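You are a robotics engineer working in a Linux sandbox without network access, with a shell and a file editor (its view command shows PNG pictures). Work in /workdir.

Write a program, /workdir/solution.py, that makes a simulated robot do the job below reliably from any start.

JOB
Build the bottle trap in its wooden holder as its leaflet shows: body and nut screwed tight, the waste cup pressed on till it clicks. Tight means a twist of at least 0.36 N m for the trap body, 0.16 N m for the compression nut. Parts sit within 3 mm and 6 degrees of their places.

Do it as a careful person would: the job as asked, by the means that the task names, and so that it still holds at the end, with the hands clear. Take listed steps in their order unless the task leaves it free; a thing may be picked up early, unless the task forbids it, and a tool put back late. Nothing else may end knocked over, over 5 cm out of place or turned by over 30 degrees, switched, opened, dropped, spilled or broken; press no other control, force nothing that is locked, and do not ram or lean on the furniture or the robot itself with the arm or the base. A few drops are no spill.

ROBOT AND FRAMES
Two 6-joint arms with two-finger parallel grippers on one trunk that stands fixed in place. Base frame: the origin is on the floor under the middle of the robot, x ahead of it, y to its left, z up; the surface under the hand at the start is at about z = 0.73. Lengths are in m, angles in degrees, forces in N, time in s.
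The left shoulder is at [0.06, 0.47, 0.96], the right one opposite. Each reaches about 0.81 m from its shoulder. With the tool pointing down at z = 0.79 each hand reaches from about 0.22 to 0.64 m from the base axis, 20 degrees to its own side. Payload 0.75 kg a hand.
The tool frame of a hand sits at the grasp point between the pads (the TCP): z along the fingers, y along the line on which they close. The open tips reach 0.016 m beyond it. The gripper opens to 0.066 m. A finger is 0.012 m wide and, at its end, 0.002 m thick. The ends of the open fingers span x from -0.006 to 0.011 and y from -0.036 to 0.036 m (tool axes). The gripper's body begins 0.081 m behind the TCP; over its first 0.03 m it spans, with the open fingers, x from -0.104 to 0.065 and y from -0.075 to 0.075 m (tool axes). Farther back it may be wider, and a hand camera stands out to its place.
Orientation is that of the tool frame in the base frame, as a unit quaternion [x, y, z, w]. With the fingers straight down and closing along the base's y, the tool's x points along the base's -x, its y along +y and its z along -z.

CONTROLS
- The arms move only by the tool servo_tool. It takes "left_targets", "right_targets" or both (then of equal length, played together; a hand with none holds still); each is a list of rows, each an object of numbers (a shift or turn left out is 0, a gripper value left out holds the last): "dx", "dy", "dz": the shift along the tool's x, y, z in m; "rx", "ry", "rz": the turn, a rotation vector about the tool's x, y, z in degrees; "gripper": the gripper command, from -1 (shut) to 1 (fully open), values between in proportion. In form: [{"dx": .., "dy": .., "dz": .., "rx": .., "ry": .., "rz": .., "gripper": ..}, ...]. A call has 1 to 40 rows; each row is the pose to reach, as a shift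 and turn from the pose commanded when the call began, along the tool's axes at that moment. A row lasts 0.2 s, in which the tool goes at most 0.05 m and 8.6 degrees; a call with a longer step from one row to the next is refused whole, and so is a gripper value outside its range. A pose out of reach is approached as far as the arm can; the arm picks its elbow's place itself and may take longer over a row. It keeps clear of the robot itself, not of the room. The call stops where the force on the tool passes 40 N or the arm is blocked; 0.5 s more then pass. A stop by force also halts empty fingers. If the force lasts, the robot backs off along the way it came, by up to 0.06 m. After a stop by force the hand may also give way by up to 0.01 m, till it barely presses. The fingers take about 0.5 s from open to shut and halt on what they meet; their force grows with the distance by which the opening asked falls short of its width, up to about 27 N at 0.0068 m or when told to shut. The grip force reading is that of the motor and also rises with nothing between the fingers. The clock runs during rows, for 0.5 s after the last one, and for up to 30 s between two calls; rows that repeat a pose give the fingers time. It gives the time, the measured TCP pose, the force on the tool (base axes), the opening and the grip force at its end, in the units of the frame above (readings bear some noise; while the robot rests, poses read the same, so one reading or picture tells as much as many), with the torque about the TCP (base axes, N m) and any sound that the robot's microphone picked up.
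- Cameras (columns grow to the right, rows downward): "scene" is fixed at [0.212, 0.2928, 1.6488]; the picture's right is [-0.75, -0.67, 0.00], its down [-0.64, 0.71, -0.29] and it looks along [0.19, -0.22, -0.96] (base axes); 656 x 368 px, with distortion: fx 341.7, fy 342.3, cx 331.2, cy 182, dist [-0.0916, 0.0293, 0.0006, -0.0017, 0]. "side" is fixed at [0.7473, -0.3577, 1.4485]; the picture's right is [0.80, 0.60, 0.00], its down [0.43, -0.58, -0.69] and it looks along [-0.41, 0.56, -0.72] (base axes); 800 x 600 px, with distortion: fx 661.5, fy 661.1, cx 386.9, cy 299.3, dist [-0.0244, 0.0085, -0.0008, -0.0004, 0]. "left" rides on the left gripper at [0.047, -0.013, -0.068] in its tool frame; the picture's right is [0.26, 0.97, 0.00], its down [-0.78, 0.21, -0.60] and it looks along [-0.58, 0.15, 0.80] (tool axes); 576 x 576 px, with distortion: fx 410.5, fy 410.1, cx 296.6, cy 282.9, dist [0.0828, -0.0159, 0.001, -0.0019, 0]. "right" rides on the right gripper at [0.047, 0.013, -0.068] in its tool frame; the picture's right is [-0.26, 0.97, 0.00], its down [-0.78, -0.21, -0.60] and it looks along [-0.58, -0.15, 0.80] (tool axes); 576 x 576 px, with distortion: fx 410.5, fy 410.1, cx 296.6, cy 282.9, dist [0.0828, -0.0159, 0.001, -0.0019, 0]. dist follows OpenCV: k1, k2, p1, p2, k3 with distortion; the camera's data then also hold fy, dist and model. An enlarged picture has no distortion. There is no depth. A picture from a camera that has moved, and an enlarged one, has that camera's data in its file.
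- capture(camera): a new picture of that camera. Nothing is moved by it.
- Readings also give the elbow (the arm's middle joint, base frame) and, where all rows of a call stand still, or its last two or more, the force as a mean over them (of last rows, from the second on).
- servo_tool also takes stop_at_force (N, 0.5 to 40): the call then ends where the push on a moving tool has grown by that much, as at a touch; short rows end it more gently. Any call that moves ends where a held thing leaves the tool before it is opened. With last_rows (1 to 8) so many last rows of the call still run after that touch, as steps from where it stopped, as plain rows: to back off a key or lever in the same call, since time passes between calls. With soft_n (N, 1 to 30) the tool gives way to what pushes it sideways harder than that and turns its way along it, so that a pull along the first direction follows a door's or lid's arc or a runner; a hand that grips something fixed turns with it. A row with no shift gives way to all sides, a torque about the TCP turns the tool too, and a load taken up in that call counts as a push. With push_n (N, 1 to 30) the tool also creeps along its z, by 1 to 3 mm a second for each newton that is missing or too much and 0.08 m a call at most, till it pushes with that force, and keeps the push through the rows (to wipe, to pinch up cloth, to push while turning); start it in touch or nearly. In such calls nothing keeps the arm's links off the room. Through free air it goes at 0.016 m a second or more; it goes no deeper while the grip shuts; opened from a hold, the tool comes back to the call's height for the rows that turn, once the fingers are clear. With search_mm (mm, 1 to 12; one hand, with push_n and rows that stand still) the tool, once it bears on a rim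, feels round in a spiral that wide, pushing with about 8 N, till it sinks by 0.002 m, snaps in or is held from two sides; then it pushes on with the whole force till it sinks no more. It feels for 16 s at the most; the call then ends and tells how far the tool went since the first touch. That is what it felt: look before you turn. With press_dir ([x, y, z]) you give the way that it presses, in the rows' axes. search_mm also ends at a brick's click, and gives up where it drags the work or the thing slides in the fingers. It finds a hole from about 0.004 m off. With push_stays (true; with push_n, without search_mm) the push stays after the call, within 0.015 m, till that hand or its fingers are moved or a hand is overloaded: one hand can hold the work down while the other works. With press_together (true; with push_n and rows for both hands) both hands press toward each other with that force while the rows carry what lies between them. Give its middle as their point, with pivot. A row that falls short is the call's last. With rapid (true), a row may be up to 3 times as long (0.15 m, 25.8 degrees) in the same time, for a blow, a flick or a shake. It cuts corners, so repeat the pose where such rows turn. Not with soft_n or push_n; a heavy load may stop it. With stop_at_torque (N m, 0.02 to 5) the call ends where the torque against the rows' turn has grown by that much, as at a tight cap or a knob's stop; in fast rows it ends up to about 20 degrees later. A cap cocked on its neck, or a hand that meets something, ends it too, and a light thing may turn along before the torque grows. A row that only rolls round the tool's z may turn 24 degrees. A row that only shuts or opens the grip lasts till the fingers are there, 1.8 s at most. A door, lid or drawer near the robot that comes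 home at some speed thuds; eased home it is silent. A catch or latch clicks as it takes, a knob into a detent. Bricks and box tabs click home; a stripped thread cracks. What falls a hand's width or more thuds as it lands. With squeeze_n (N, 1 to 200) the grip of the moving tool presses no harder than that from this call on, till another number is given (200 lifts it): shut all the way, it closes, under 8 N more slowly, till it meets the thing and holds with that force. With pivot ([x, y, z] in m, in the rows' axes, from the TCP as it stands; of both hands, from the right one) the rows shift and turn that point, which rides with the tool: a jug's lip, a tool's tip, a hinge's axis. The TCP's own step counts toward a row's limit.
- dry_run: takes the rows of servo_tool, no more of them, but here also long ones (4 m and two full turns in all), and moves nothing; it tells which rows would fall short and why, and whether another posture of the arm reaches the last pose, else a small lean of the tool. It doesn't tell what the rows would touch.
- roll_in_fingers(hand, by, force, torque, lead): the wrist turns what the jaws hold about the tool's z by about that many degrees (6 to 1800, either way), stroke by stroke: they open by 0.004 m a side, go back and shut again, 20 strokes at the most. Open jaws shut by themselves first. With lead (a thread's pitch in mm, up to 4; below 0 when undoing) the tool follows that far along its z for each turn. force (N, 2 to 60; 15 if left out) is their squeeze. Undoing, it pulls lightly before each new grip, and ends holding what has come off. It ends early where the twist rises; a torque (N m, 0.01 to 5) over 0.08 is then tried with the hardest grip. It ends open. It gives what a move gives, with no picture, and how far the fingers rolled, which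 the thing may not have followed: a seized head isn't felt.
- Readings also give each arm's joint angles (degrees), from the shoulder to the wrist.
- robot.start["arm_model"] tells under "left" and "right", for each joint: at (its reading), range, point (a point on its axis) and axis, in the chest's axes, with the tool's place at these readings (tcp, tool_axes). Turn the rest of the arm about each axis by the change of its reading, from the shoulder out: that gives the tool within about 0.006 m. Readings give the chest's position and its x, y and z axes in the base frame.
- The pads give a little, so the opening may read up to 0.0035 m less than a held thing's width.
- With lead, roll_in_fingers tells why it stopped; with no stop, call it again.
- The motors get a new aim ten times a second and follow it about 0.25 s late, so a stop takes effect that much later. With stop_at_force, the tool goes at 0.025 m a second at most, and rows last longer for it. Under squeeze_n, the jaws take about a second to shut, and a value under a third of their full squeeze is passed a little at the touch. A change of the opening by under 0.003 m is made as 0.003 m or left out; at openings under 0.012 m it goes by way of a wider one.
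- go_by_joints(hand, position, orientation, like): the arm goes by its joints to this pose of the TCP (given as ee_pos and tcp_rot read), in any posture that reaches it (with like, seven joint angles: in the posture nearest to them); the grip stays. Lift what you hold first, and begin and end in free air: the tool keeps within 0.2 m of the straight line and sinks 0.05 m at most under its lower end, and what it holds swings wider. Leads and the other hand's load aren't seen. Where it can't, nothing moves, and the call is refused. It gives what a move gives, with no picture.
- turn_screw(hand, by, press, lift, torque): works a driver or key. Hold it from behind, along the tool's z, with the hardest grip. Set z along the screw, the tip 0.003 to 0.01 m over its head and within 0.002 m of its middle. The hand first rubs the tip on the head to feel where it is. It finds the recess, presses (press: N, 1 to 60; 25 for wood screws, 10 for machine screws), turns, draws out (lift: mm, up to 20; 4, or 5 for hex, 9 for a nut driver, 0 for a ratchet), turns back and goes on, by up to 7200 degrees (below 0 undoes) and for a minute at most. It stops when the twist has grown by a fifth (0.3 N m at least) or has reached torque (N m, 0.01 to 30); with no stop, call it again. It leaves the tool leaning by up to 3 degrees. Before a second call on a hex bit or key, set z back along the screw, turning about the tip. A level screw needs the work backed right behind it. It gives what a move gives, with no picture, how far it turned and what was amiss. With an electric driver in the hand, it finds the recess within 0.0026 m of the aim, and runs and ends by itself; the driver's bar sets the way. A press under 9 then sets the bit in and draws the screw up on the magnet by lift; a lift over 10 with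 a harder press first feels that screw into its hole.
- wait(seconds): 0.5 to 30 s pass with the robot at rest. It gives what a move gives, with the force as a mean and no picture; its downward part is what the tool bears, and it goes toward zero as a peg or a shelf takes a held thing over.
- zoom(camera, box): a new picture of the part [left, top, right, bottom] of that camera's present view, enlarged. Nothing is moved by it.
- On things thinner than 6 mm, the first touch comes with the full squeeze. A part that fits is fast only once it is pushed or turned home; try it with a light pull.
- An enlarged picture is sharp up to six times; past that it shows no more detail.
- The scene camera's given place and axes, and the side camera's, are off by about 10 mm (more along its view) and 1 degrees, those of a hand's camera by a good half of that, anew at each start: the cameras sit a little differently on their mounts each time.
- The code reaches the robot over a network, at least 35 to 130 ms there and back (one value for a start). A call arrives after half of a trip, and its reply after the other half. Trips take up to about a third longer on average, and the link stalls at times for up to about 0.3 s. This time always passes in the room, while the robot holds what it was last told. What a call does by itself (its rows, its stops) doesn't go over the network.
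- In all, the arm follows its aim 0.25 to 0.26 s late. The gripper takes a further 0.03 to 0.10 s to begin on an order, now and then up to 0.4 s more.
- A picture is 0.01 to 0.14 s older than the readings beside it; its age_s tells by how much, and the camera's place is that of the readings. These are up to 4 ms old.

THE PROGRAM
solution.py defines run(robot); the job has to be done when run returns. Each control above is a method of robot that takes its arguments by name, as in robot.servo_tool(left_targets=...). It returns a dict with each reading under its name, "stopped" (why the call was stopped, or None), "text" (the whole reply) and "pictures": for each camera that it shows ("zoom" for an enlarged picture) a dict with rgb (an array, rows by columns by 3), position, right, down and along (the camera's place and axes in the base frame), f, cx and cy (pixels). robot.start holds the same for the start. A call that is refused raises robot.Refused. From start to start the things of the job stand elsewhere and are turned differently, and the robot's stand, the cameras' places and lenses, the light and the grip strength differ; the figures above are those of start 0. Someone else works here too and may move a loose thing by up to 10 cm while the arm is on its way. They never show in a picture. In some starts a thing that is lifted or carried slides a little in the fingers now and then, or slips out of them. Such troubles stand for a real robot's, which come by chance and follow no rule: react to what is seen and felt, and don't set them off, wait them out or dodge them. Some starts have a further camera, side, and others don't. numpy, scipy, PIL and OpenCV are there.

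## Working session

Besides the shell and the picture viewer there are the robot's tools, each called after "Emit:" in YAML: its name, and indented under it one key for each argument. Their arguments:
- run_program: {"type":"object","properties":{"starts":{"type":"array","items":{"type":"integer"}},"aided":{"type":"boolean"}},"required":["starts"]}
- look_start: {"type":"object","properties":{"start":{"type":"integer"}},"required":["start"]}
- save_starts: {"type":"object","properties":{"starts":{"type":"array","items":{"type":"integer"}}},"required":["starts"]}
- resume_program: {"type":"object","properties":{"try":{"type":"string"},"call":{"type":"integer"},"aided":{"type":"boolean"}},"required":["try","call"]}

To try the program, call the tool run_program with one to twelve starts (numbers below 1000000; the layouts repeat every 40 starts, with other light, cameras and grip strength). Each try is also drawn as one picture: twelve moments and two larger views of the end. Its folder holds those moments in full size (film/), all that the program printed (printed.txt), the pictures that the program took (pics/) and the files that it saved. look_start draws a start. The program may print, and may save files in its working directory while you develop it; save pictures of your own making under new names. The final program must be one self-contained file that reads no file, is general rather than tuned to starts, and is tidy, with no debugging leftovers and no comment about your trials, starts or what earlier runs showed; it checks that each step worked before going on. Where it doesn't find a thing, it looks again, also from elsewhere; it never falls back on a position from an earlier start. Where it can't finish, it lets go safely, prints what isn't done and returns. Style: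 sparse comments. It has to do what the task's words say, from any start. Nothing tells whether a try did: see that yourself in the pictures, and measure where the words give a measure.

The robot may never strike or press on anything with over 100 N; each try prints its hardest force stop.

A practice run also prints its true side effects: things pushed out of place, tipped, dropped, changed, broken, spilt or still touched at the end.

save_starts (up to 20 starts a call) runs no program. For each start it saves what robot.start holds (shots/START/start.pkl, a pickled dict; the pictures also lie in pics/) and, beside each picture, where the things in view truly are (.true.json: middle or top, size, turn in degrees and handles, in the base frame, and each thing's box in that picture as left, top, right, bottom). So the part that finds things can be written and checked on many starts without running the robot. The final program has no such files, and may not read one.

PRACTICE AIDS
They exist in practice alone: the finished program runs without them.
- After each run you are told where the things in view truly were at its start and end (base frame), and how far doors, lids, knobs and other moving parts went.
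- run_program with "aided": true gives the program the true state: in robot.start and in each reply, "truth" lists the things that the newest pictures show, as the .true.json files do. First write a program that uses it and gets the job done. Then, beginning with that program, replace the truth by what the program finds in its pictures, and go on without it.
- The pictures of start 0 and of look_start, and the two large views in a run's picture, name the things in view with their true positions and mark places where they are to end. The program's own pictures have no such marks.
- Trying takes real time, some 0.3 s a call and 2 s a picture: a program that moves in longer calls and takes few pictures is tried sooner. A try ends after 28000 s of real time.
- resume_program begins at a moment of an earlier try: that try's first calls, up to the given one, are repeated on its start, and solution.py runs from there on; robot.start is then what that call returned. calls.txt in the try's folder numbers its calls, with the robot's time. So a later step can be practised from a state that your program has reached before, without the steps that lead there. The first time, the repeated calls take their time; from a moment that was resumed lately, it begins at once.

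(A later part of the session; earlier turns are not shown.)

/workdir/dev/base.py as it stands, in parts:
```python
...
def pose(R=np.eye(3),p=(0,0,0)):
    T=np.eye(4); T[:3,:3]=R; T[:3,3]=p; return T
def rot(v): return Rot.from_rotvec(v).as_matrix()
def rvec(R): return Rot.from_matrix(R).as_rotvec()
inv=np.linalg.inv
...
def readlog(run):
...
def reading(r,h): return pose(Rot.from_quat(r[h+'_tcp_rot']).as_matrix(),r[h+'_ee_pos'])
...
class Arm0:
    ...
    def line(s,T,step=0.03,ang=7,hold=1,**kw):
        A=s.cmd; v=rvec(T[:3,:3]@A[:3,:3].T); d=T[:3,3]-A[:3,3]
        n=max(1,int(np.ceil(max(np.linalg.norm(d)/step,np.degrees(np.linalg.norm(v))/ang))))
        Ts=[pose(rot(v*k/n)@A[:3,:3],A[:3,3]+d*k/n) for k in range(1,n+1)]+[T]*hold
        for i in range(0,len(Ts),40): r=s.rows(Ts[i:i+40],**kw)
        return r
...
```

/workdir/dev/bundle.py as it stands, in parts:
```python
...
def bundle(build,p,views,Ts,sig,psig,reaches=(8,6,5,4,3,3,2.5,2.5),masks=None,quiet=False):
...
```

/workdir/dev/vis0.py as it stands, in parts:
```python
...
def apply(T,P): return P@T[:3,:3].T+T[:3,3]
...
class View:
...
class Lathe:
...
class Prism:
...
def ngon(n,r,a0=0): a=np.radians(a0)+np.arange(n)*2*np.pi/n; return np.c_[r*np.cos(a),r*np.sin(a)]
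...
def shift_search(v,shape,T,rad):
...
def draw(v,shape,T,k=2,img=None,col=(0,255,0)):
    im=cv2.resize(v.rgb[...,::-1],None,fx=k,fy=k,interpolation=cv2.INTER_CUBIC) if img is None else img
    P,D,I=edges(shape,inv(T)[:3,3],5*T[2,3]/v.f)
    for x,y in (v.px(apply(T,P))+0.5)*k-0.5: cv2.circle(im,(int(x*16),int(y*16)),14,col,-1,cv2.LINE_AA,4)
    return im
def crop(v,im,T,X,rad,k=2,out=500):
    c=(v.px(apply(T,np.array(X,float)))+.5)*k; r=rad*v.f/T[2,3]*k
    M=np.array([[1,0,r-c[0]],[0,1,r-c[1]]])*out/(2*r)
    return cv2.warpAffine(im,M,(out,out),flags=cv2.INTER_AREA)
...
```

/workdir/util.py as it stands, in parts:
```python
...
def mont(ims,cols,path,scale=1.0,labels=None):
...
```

View /workdir/v/a.png

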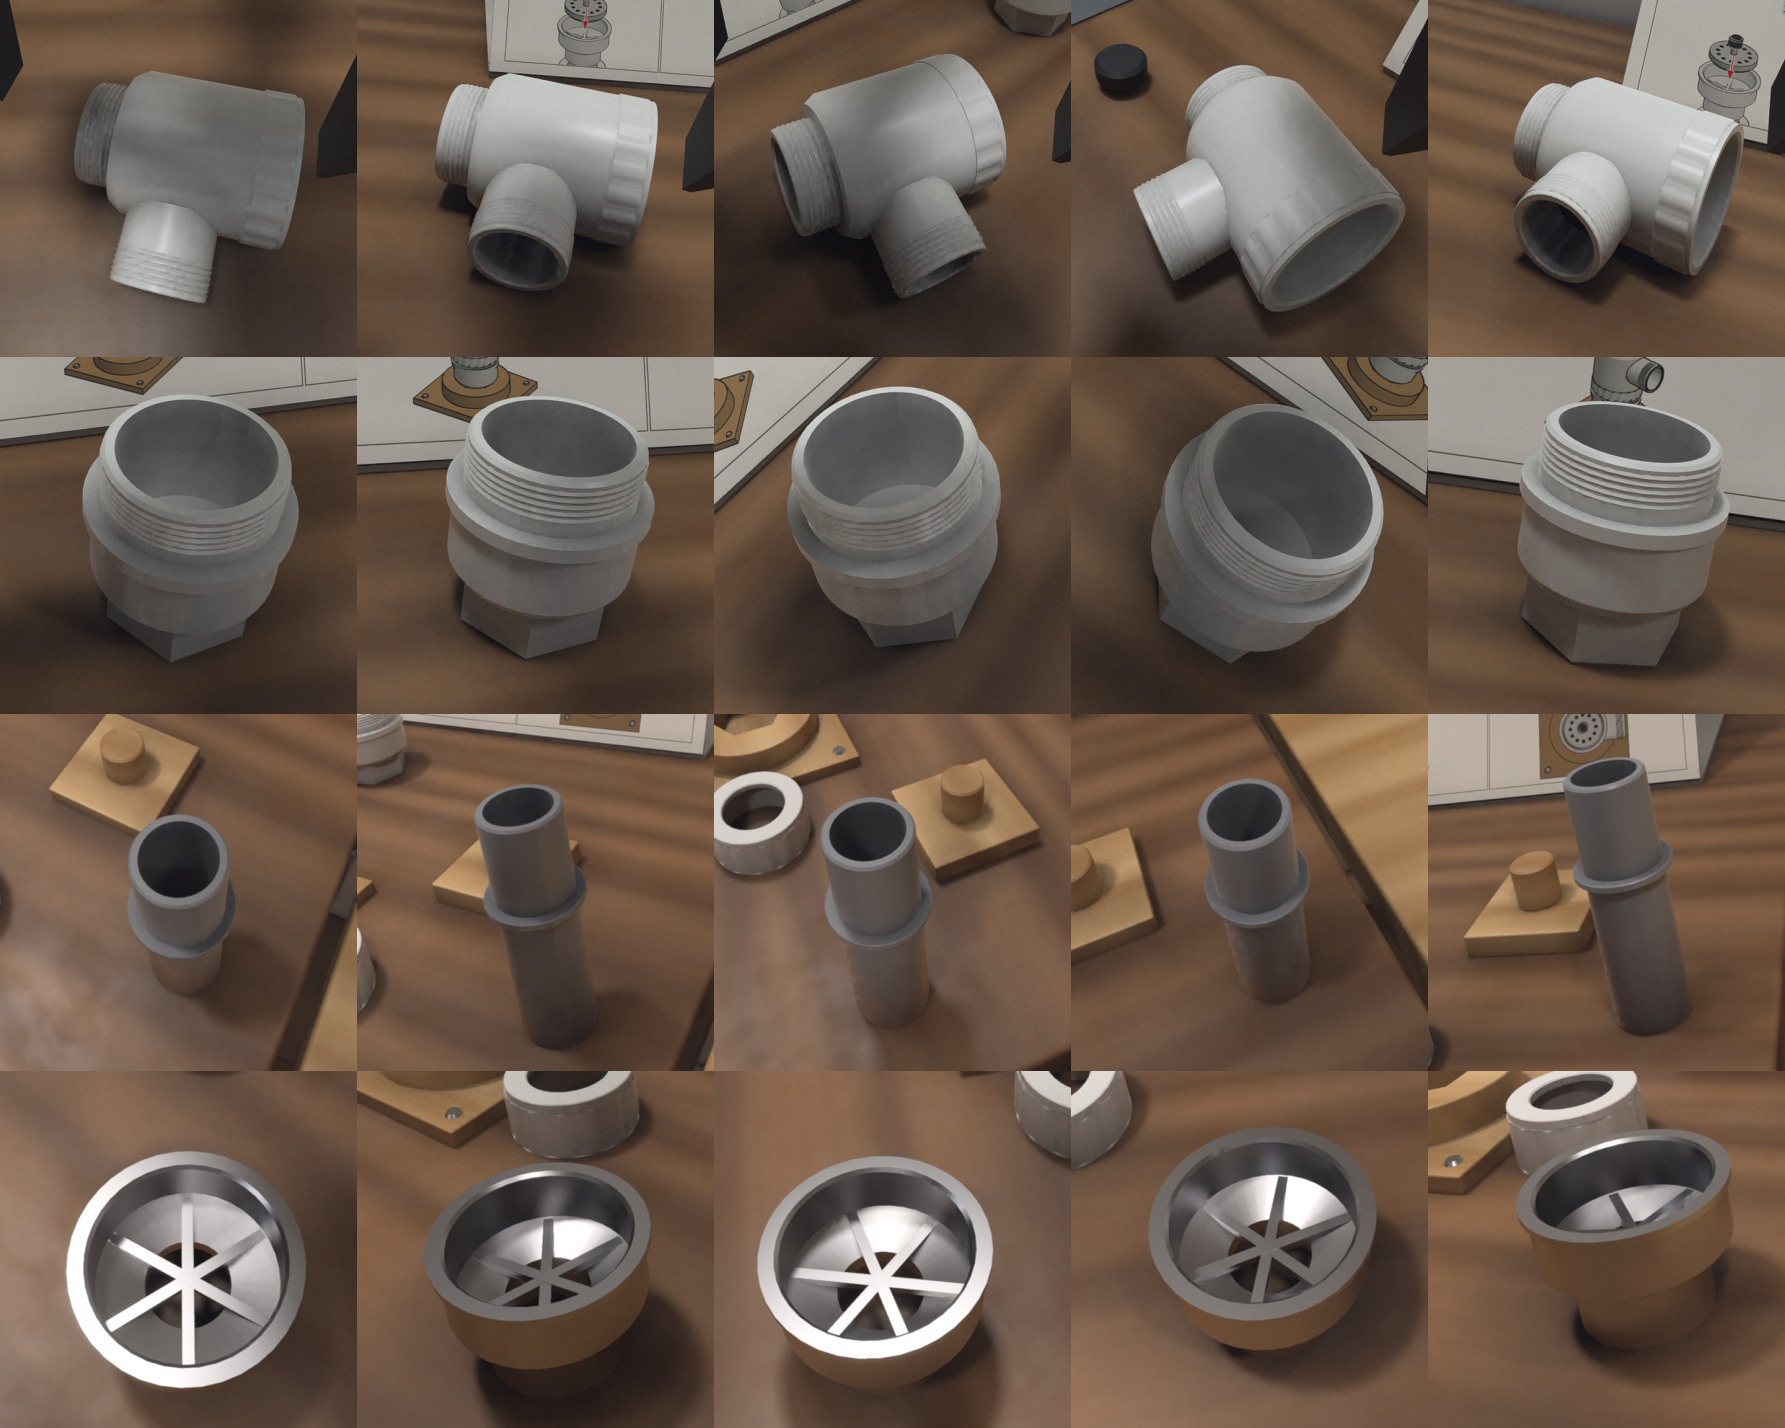

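View /workdir/v/b.png

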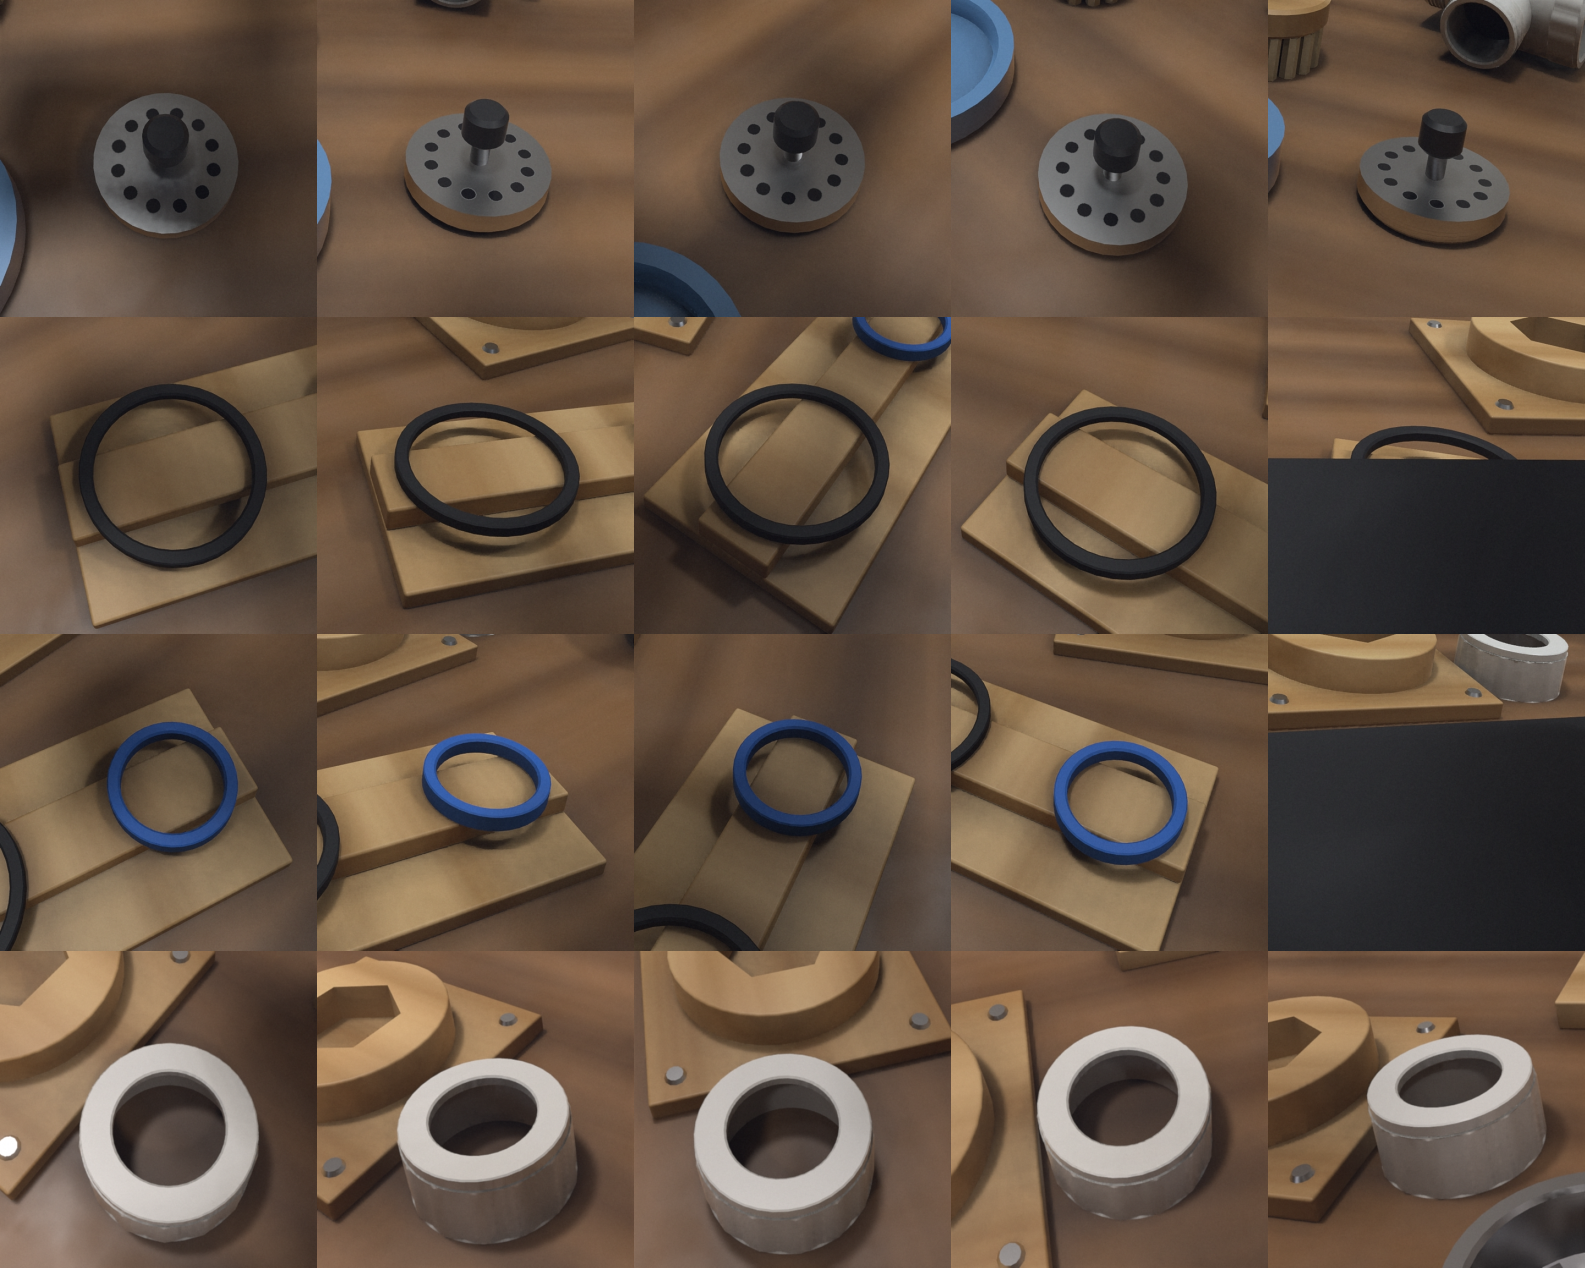

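```bash
cd /workdir; cat > t.py <<'EOF'
import sys; sys.path.insert(0,'dev')
from base import *; from util import *; from bundle import *
lg=readlog('009'); Z={}
th={t['name']:t for t in lg[0][3]['truth']}
def small(p):
    q=dict(p); q['rgb']=cv2.resize(p['rgb'],None,fx=.6,fy=.6,interpolation=cv2.INTER_AREA); k=.6; q['f']=p['f']*k; q['cx']=(p['cx']+.5)*k-.5; q['cy']=(p['cy']+.5)*k-.5; return q
for n,name,kw,d in lg:
    if name=='note' and 'part' in kw: part=kw['part']
    if name=='zoom': Z.setdefault(part,[]).append(View(small(d['pictures']['zoom'])))
def RY(a): return rot([0,np.radians(a),0])
def RZ(a): return rot([0,0,np.radians(a)])
def bowl(p):
    hx,z1,r1,z2,rf,z3,rn,rt,ri,H,zt=p
    return [Lathe([(0,0),(19,0),(19,z1),(r1,z1),(r1,z2),(rf,z2),(rf,z3),(rn,z3),(rn,zt),(rt,H),(ri,H),(ri,22),(0,22)],[(r1,z1),(rf,z2),(rf,z3),(rn,zt),(rt,H),(ri,H)],sil=True),Prism(ngon(6,hx),0,z1,'bv')]
def body(p):
    rm,rb,z1,r,z2,rc,z3,rn,H,ri,zo,ro,L,roi,rti,z0=p
    return [Lathe([(rm,0),(rb,z0),(rb,z1),(r,z1),(r,z2),(rc,z3),(rn,z3),(rn,H-1),(rn-1,H),(rti,H),(rti,60),(ri,60),(ri,0)],[(rm,0),(ri,0),(rc,z3),(rn-1,H),(rti,H)]),
            Lathe([(roi,24),(ro,24),(ro,L-1),(ro-1,L),(roi,L)],[(ro-1,L),(roi,L)],pose(RY(90),[0,0,zo*MM]))]
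def tube(p):
    r,z1,rc,z2,r2,zc,rt,H,ri=p
    return [Lathe([(ri,0),(r,0),(r,z1),(rc,z1),(rc,z2),(r2,z2),(r2,zc),(rt,H),(ri,H)],[(r,0.5),(rc,z1),(rc,z2),(r2,z2),(r2,zc),(ri,H)])]
def cup(p):
    r0,z1,r1,R,H,ri,zi,r2,z2=p
    return [Lathe([(16,0),(r0,0),(r0,15),(r1,z1),(r1,H-3),(R,z2),(R,H),(ri,H),(r2,zi),(12,17),(16,17)],[(r0,0),(r1,z1),(R,H),(ri,H),(r2,zi)])]
def nut(p):
    R,rt,H,ri,z1,z0=p
    return [Lathe([(22,0),(R,0),(R,H-1),(rt,H),(ri,H),(ri,z1),(22,z1)],[(R,z0),(rt,H),(ri,H),(ri,z1)])]
def strainer(p):
    R,z0,z1,rk,zk,H,rs,rt=p
    return [Lathe([(0,0),(R,z0),(R,z1),(rs,z1),(rs,zk),(rk,zk),(rk,H-1),(rt,H),(0,H)],[(R,z0),(R,z1),(rk,zk),(rt,H)])]
def seal(p):
    ri,R,H,c,ci=p
    return [Lathe([(ri,ci),(ri+ci,0),(R-c,0),(R,c),(R,H-c),(R-c,H),(ri+ci,H),(ri,H-ci)],[(ri,ci),(R,c),(R,H-c),(ri,H-ci)])]
def up(n,yaw=0): c=th[n]['centre']; return pose(RZ(yaw),[c[0],c[1],th[n]['foot_top_z'][0]])
c=np.array(th['trap body']['centre']); Rb=RZ(165)@RY(13)@rot([np.pi/2,0,0])
jobs={'trap bowl':(bowl,[23,19,27,39,29,42,24.5,23.5,20.5,60,59],[2,3,2,3,.01,3,2,2,2,.3,1],[up('trap bowl',-52),up('trap bowl',-22)]),
 'trap body':(body,[28,28.8,15,28,63,24,67,21,80,25,45,16.5,52,13,16.5,1],[1,.01,.01,2,2,2,2,2,.1,2,4,2,2,2,2,.01],[pose(Rb,c-Rb@[.0115,0,.04])]),
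 'inlet tube':(tube,[16,67,20,70,16,104,15,105,13],[1,3,.02,3,1,1,1,.2,1],[up('inlet tube')]),
 'waste cup':(cup,[20,22,28,30,39,26,27,25,37],[2,3,2,.01,.3,2,3,2,1],[up('waste cup')]),
 'compression nut':(nut,[26.7,26,24,17.5,20,0.5],[.2,1,.2,2,2,1],[up('compression nut')]),
 'basket strainer':(strainer,[23.5,1,6,7,19,29,2.5,6],[.01,1,2,1,2,.3,1,1],[up('basket strainer')]),
 'bowl seal':(seal,[25.3,29.5,4,1,1],[1,.01,.01,1,1],[up('bowl seal')]),
 'tube seal':(seal,[16.5,20.5,6,1,1],[1,.01,.01,1,1],[up('tube seal')])}
out=[]
for n,(b,p,ps,Ws) in jobs.items():
    V=Z[n][:4] if 'seal' in n else Z[n]; best=None
    for W in Ws:
        Ts=[];sc=0
        for v in V:
            T=shift_search(v,b(p),inv(v.T)@W,90); T,s,_=fit(v,b(p),T,[.004]*3+[.01,.01,.2],(10,7,5)); Ts.append(T); sc+=s
        if best is None or sc>best[0]: best=(sc,Ts)
    print(n); p,Ts=bundle(b,p,V,best[1],[.005]*3+[.02,.02,.1],ps,(8,6,6,5,5,4,4,3,3,2.5,2.5))
    if n=='trap body': print([np.round((v.T@T)[2,:],3) for v,T in zip(V,Ts)])
    if n=='trap bowl': print([np.round(np.degrees(rvec((v.T@T)[:3,:3])),1) for v,T in zip(V,Ts)])
    out+=[crop(v,draw(v,b(p),T,3),T,[0,0,th[n]['size'][2]/2],max(th[n]['size'])*.68,3,out=470)[::-1,::-1] for v,T in ((V[1],Ts[1]),(V[2],Ts[2]))]
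mont(out,4,'v/a.png')
EOF
python3 t.py
```

```text
trap bowl
p [23.26, 20.38, 27.13, 39.6, 29.0, 43.63, 24.58, 24.14, 21.24, 58.57, 57.93] 
 sd [0.02, 0.05, 0.02, 0.05, 0.01, 0.05, 0.01, 0.02, 0.02, 0.05, 0.05] hit 0.79
[array([ -0.6,  -0.6, -23.5]), array([ -0.4,  -1.1, -23.2]), array([ -0.4,  -0.4, -23.5]), array([ -0.6,  -0.8, -23.5]), array([  0.1,  -1. , -23.1])]
trap body
p [28.92, 28.8, 15.0, 29.07, 61.21, 23.67, 67.44, 20.89, 80.16, 26.03, 41.27, 16.52, 52.24, 15.79, 19.82, 1.0] 
 sd [0.04, 0.01, 0.01, 0.03, 0.15, 0.06, 0.07, 0.04, 0.08, 0.05, 0.05, 0.03, 0.06, 0.03, 0.05, 0.01] hit 0.76
[array([-0.295,  0.955, -0.013,  0.76 ]), array([-0.187,  0.982, -0.005,  0.762]), array([-0.188,  0.982, -0.012,  0.762]), array([-0.179,  0.984, -0.015,  0.761]), array([-0.175,  0.985,  0.001,  0.761])]
inlet tube
p [16.0, 67.95, 19.97, 68.13, 16.01, 104.63, 15.0, 105.63, 12.74] 
 sd [0.02, 0.12, 0.02, 0.12, 0.02, 0.15, 1.0, 0.15, 0.03] hit 0.82
waste cup
p [19.51, 20.85, 27.91, 30.0, 38.91, 25.79, 23.03, 24.89, 37.0] 
 sd [0.03, 0.06, 0.02, 0.01, 0.05, 0.01, 0.06, 0.03, 1.0] hit 0.9
compression nut
p [26.68, 26.17, 23.99, 16.52, 21.0, 0.54] 
 sd [0.16, 0.15, 0.19, 0.1, 0.2, 0.24] hit 0.88
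basket strainer
p [23.5, 2.47, 8.65, 6.84, 19.09, 28.76, 2.92, 5.48] 
 sd [0.01, 0.28, 0.28, 0.02, 0.28, 0.28, 0.04, 0.02] hit 0.89
bowl seal
p [25.2, 29.5, 4.0, 0.46, 0.8] 
 sd [0.01, 0.01, 0.01, 0.02, 0.02] hit 0.9
tube seal
p [16.41, 20.5, 6.0, 0.48, 0.82] 
 sd [0.02, 0.01, 0.01, 0.02, 0.02] hit 0.94
```

View /workdir/v/a.png

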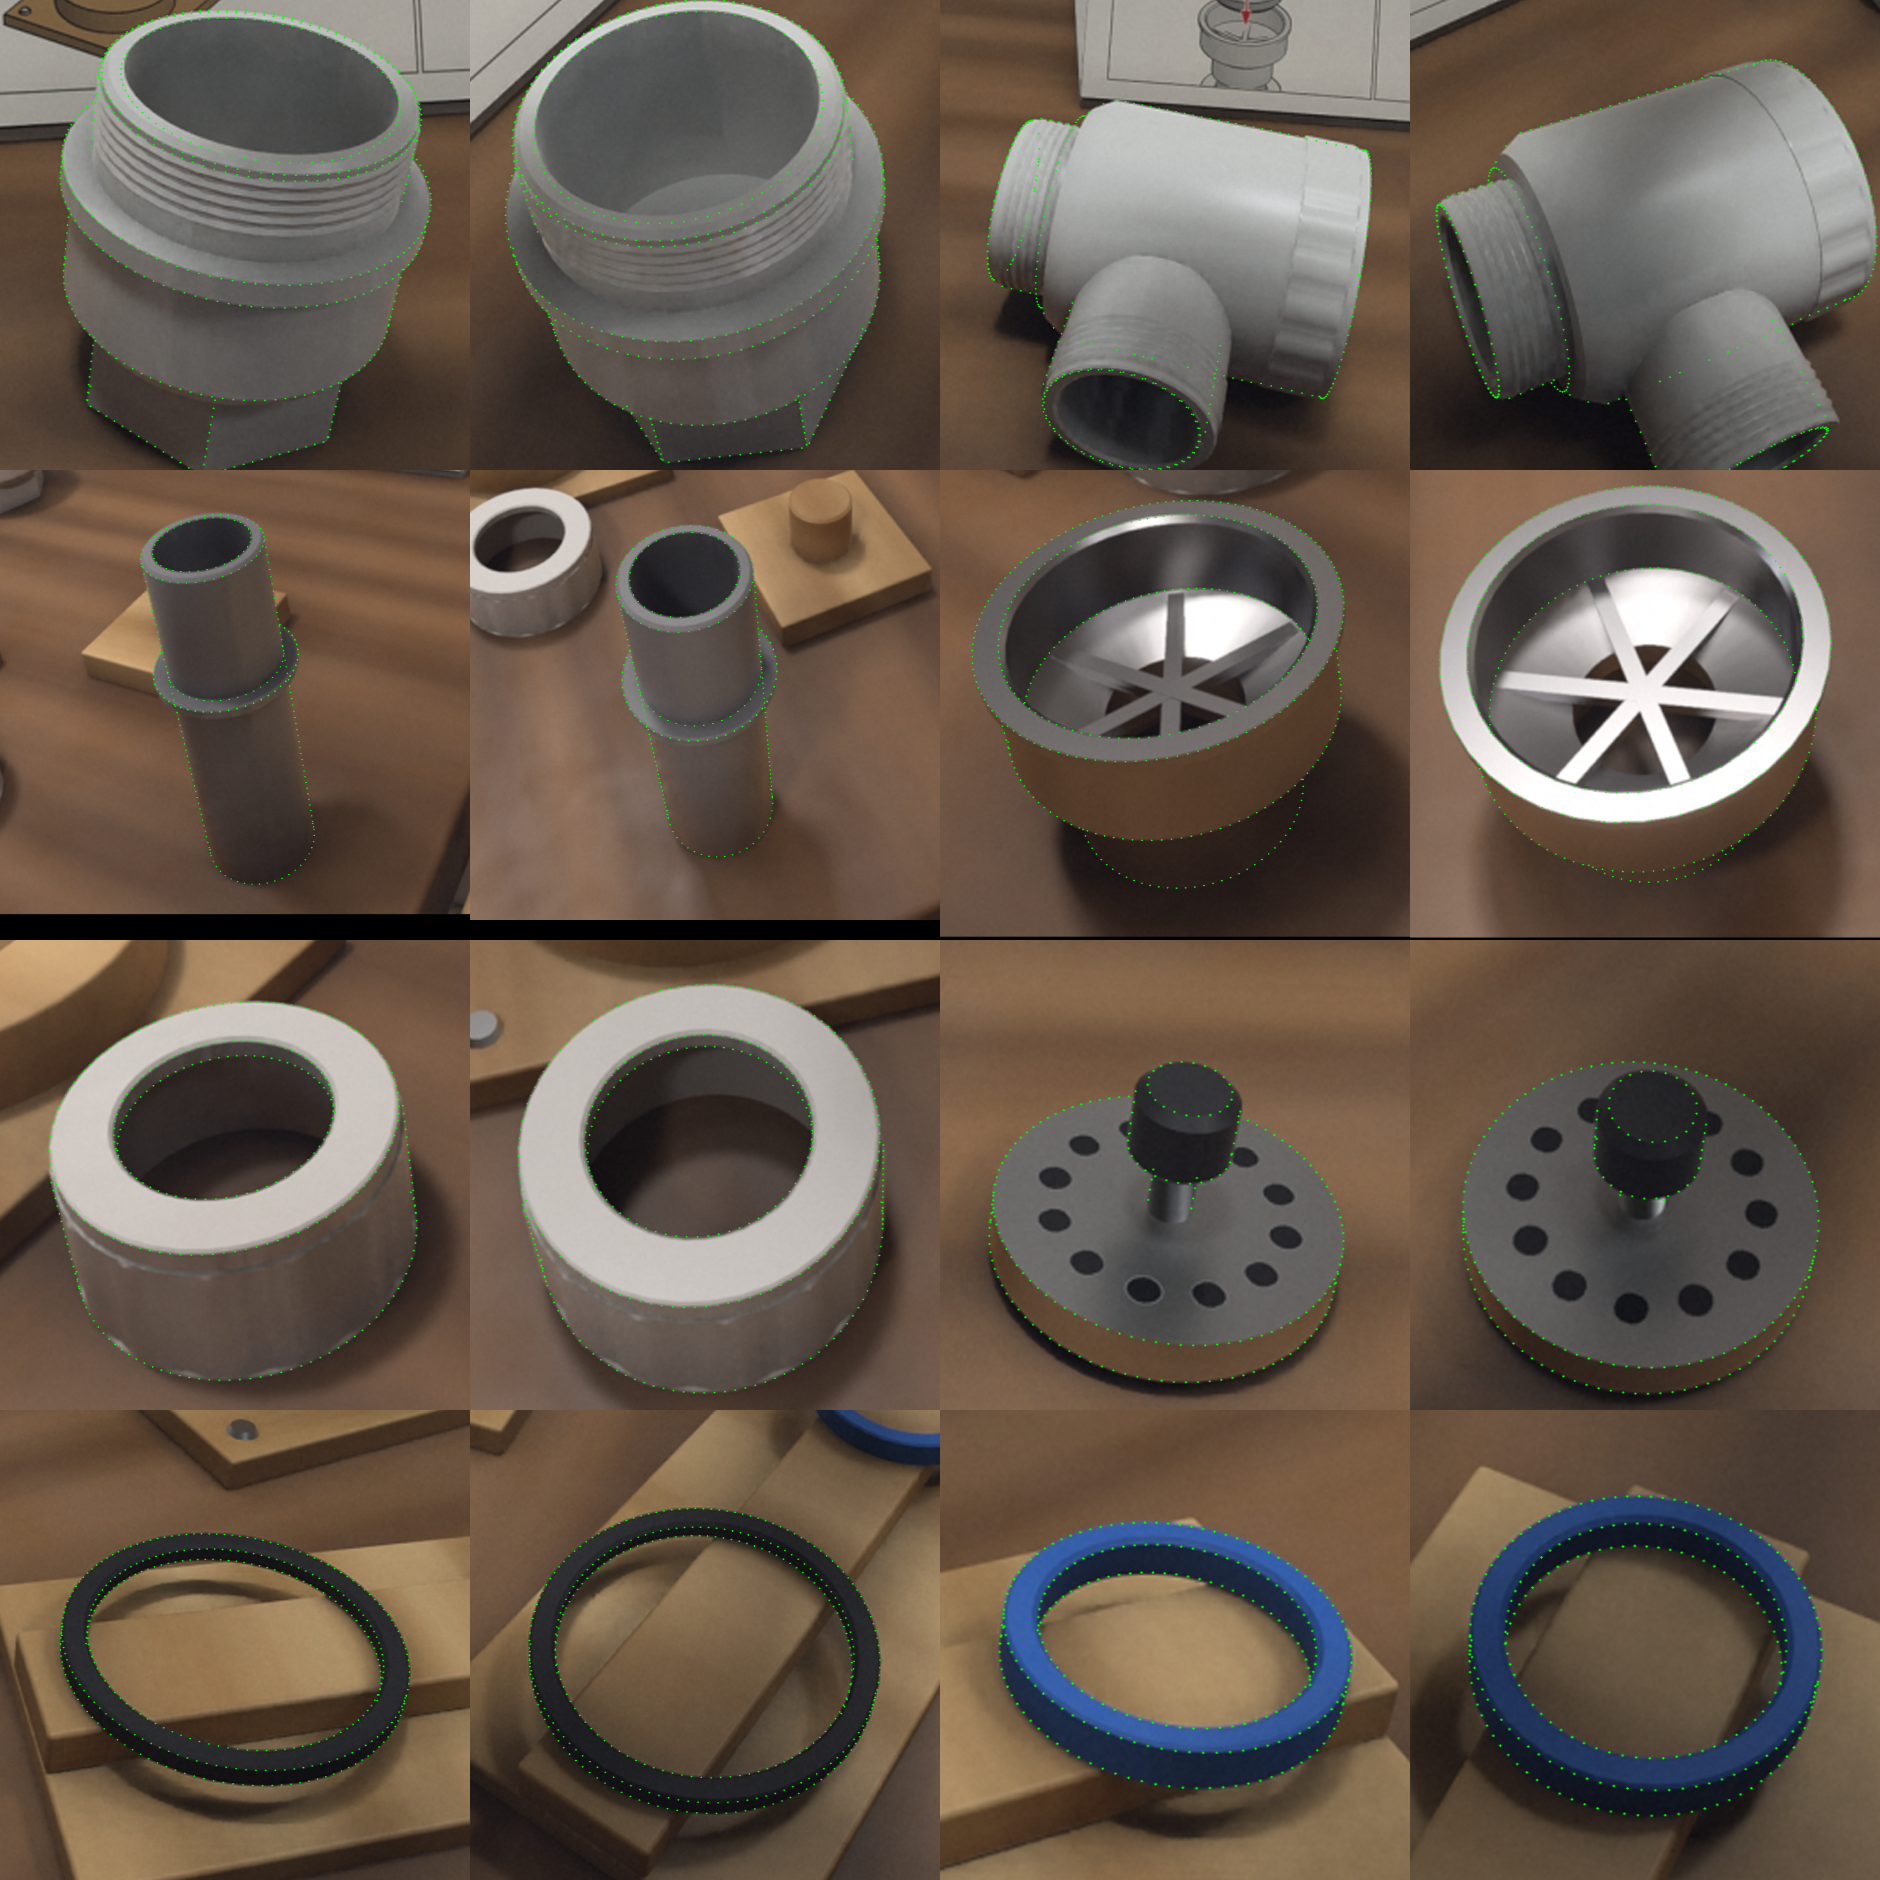

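```bash
cd /workdir; python3 - <<'EOF'
s=open('t.py').read()
a=s.index('def body(p)'); b=s.index('def tube(p)')
s=s[:a]+'''def body(p):
    rm,rb,z1,r,z2,rc,z3,rn,H,ri,zo,ro,L,roi,rti,rt,rot_=p
    return [Lathe([(rm,0),(rb,2),(rb,z1),(r,z1),(r,z2),(rc,z3),(rn,z3),(rn,H-1),(rt,H),(rti,H),(rti,60),(ri,60),(ri,0)],[(rm,0),(ri,0),(r,z2),(rc,z3),(rt,H),(rti,H),(r+.3,z1)]),
            Lathe([(roi,24),(ro,24),(ro,L-1),(rot_,L),(roi,L)],[(rot_,L),(roi,L)],pose(RY(90),[0,0,zo*MM]))]
'''+s[b:]
a=s.index("jobs={"); b=s.index("out=[]")
s=s[:a]+'''jobs={'trap bowl':(bowl,[23.1,20,27,39.3,29,43.3,24.5,23.5,21,60,59],[2,3,2,3,.01,3,2,.3,2,.1,.3],[up('trap bowl',-22)]),
 'trap body':(body,[27.8,28.8,14,28,62.5,25,66,21,80,25.5,44,17,52,14,17,20.3,16.3],[1,.01,2,.3,2,2,2,2,.1,2,4,2,2,2,2,1,1],[pose(Rb,c-Rb@[.0115,0,.04])])}
'''+s[b:]
s=s.replace("for v,T in ((V[1],Ts[1]),(V[2],Ts[2]))","for v,T in list(zip(V,Ts))[1:]")
open('t.py','w').write(s)
EOF
python3 t.py; cat > t2.py <<'EOF'
import sys; sys.path.insert(0,'dev')
from base import *; from util import *; from vis0 import *
lg=readlog('005'); phase=None; V=[]
for n,name,kw,d in lg:
    if name=='note': phase=kw.get('phase',phase)
    elif 'left_ee_pos' in d: last=d
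    elif name=='capture' and phase=='fingers': V.append((last['left_grip_width'],View(d['pictures']['left']),reading(last,'left')))
ims=[]
for w,v,T in [V[0],V[2],V[4]]:
    im=np.clip((v.rgb[...,::-1]/255.)**0.55*330,0,255).astype('u1'); C=inv(v.T)@T
    for x in (-.006,.011):
        for y in (-w/2,w/2):
            a=v.px(apply(C,np.array([x,y,.016]))); b=v.px(apply(C,np.array([x,y,-.03])))
            cv2.line(im,tuple(a.astype(int).tolist()),tuple(b.astype(int).tolist()),(0,255,0) if x>0 else (0,0,255))
    ims.append(im)
print([w for w,_,_ in V]); print(np.round(inv(V[0][2])@V[0][1].T,4))
mont(ims,3,'v/b.png')
EOF
python3 t2.py
```

```text
trap bowl
p [23.26, 20.64, 27.19, 39.91, 29.02, 43.95, 24.59, 24.14, 21.22, 58.92, 58.31] 
 sd [0.02, 0.04, 0.02, 0.04, 0.01, 0.04, 0.01, 0.02, 0.02, 0.04, 0.05] hit 0.78
[array([ -0.6,  -0.7, -23.5]), array([ -0.5,  -1.2, -23.3]), array([ -0.5,  -0.5, -23.5]), array([ -0.6,  -0.9, -23.5]), array([  0.1,  -1.2, -23.2])]
trap body
p [28.86, 28.79, 13.98, 29.1, 64.28, 26.06, 65.12, 20.9, 80.22, 25.98, 41.39, 16.39, 52.01, 15.97, 19.66, 19.67, 15.97] 
 sd [0.04, 0.01, 0.03, 0.03, 0.07, 0.07, 0.07, 0.04, 0.08, 0.05, 0.05, 0.03, 0.06, 0.04, 0.05, 0.05, 0.03] hit 0.71
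[array([-0.232,  0.973, -0.01 ,  0.76 ]), array([-0.199,  0.98 , -0.002,  0.762]), array([-0.193,  0.981, -0.011,  0.762]), array([-0.179,  0.984, -0.017,  0.761]), array([-0.181,  0.984,  0.001,  0.761])]
[0.0659, 0.053, 0.0402, 0.0261, 0.0129, 0.0, 0.0659]
[[ 2.564e-01 -7.748e-01 -5.779e-01  4.890e-02]
 [ 9.666e-01  2.056e-01  1.531e-01 -1.250e-02]
 [ 2.000e-04 -5.978e-01  8.016e-01 -6.830e-02]
 [ 0.000e+00  0.000e+00  0.000e+00  1.000e+00]]
```

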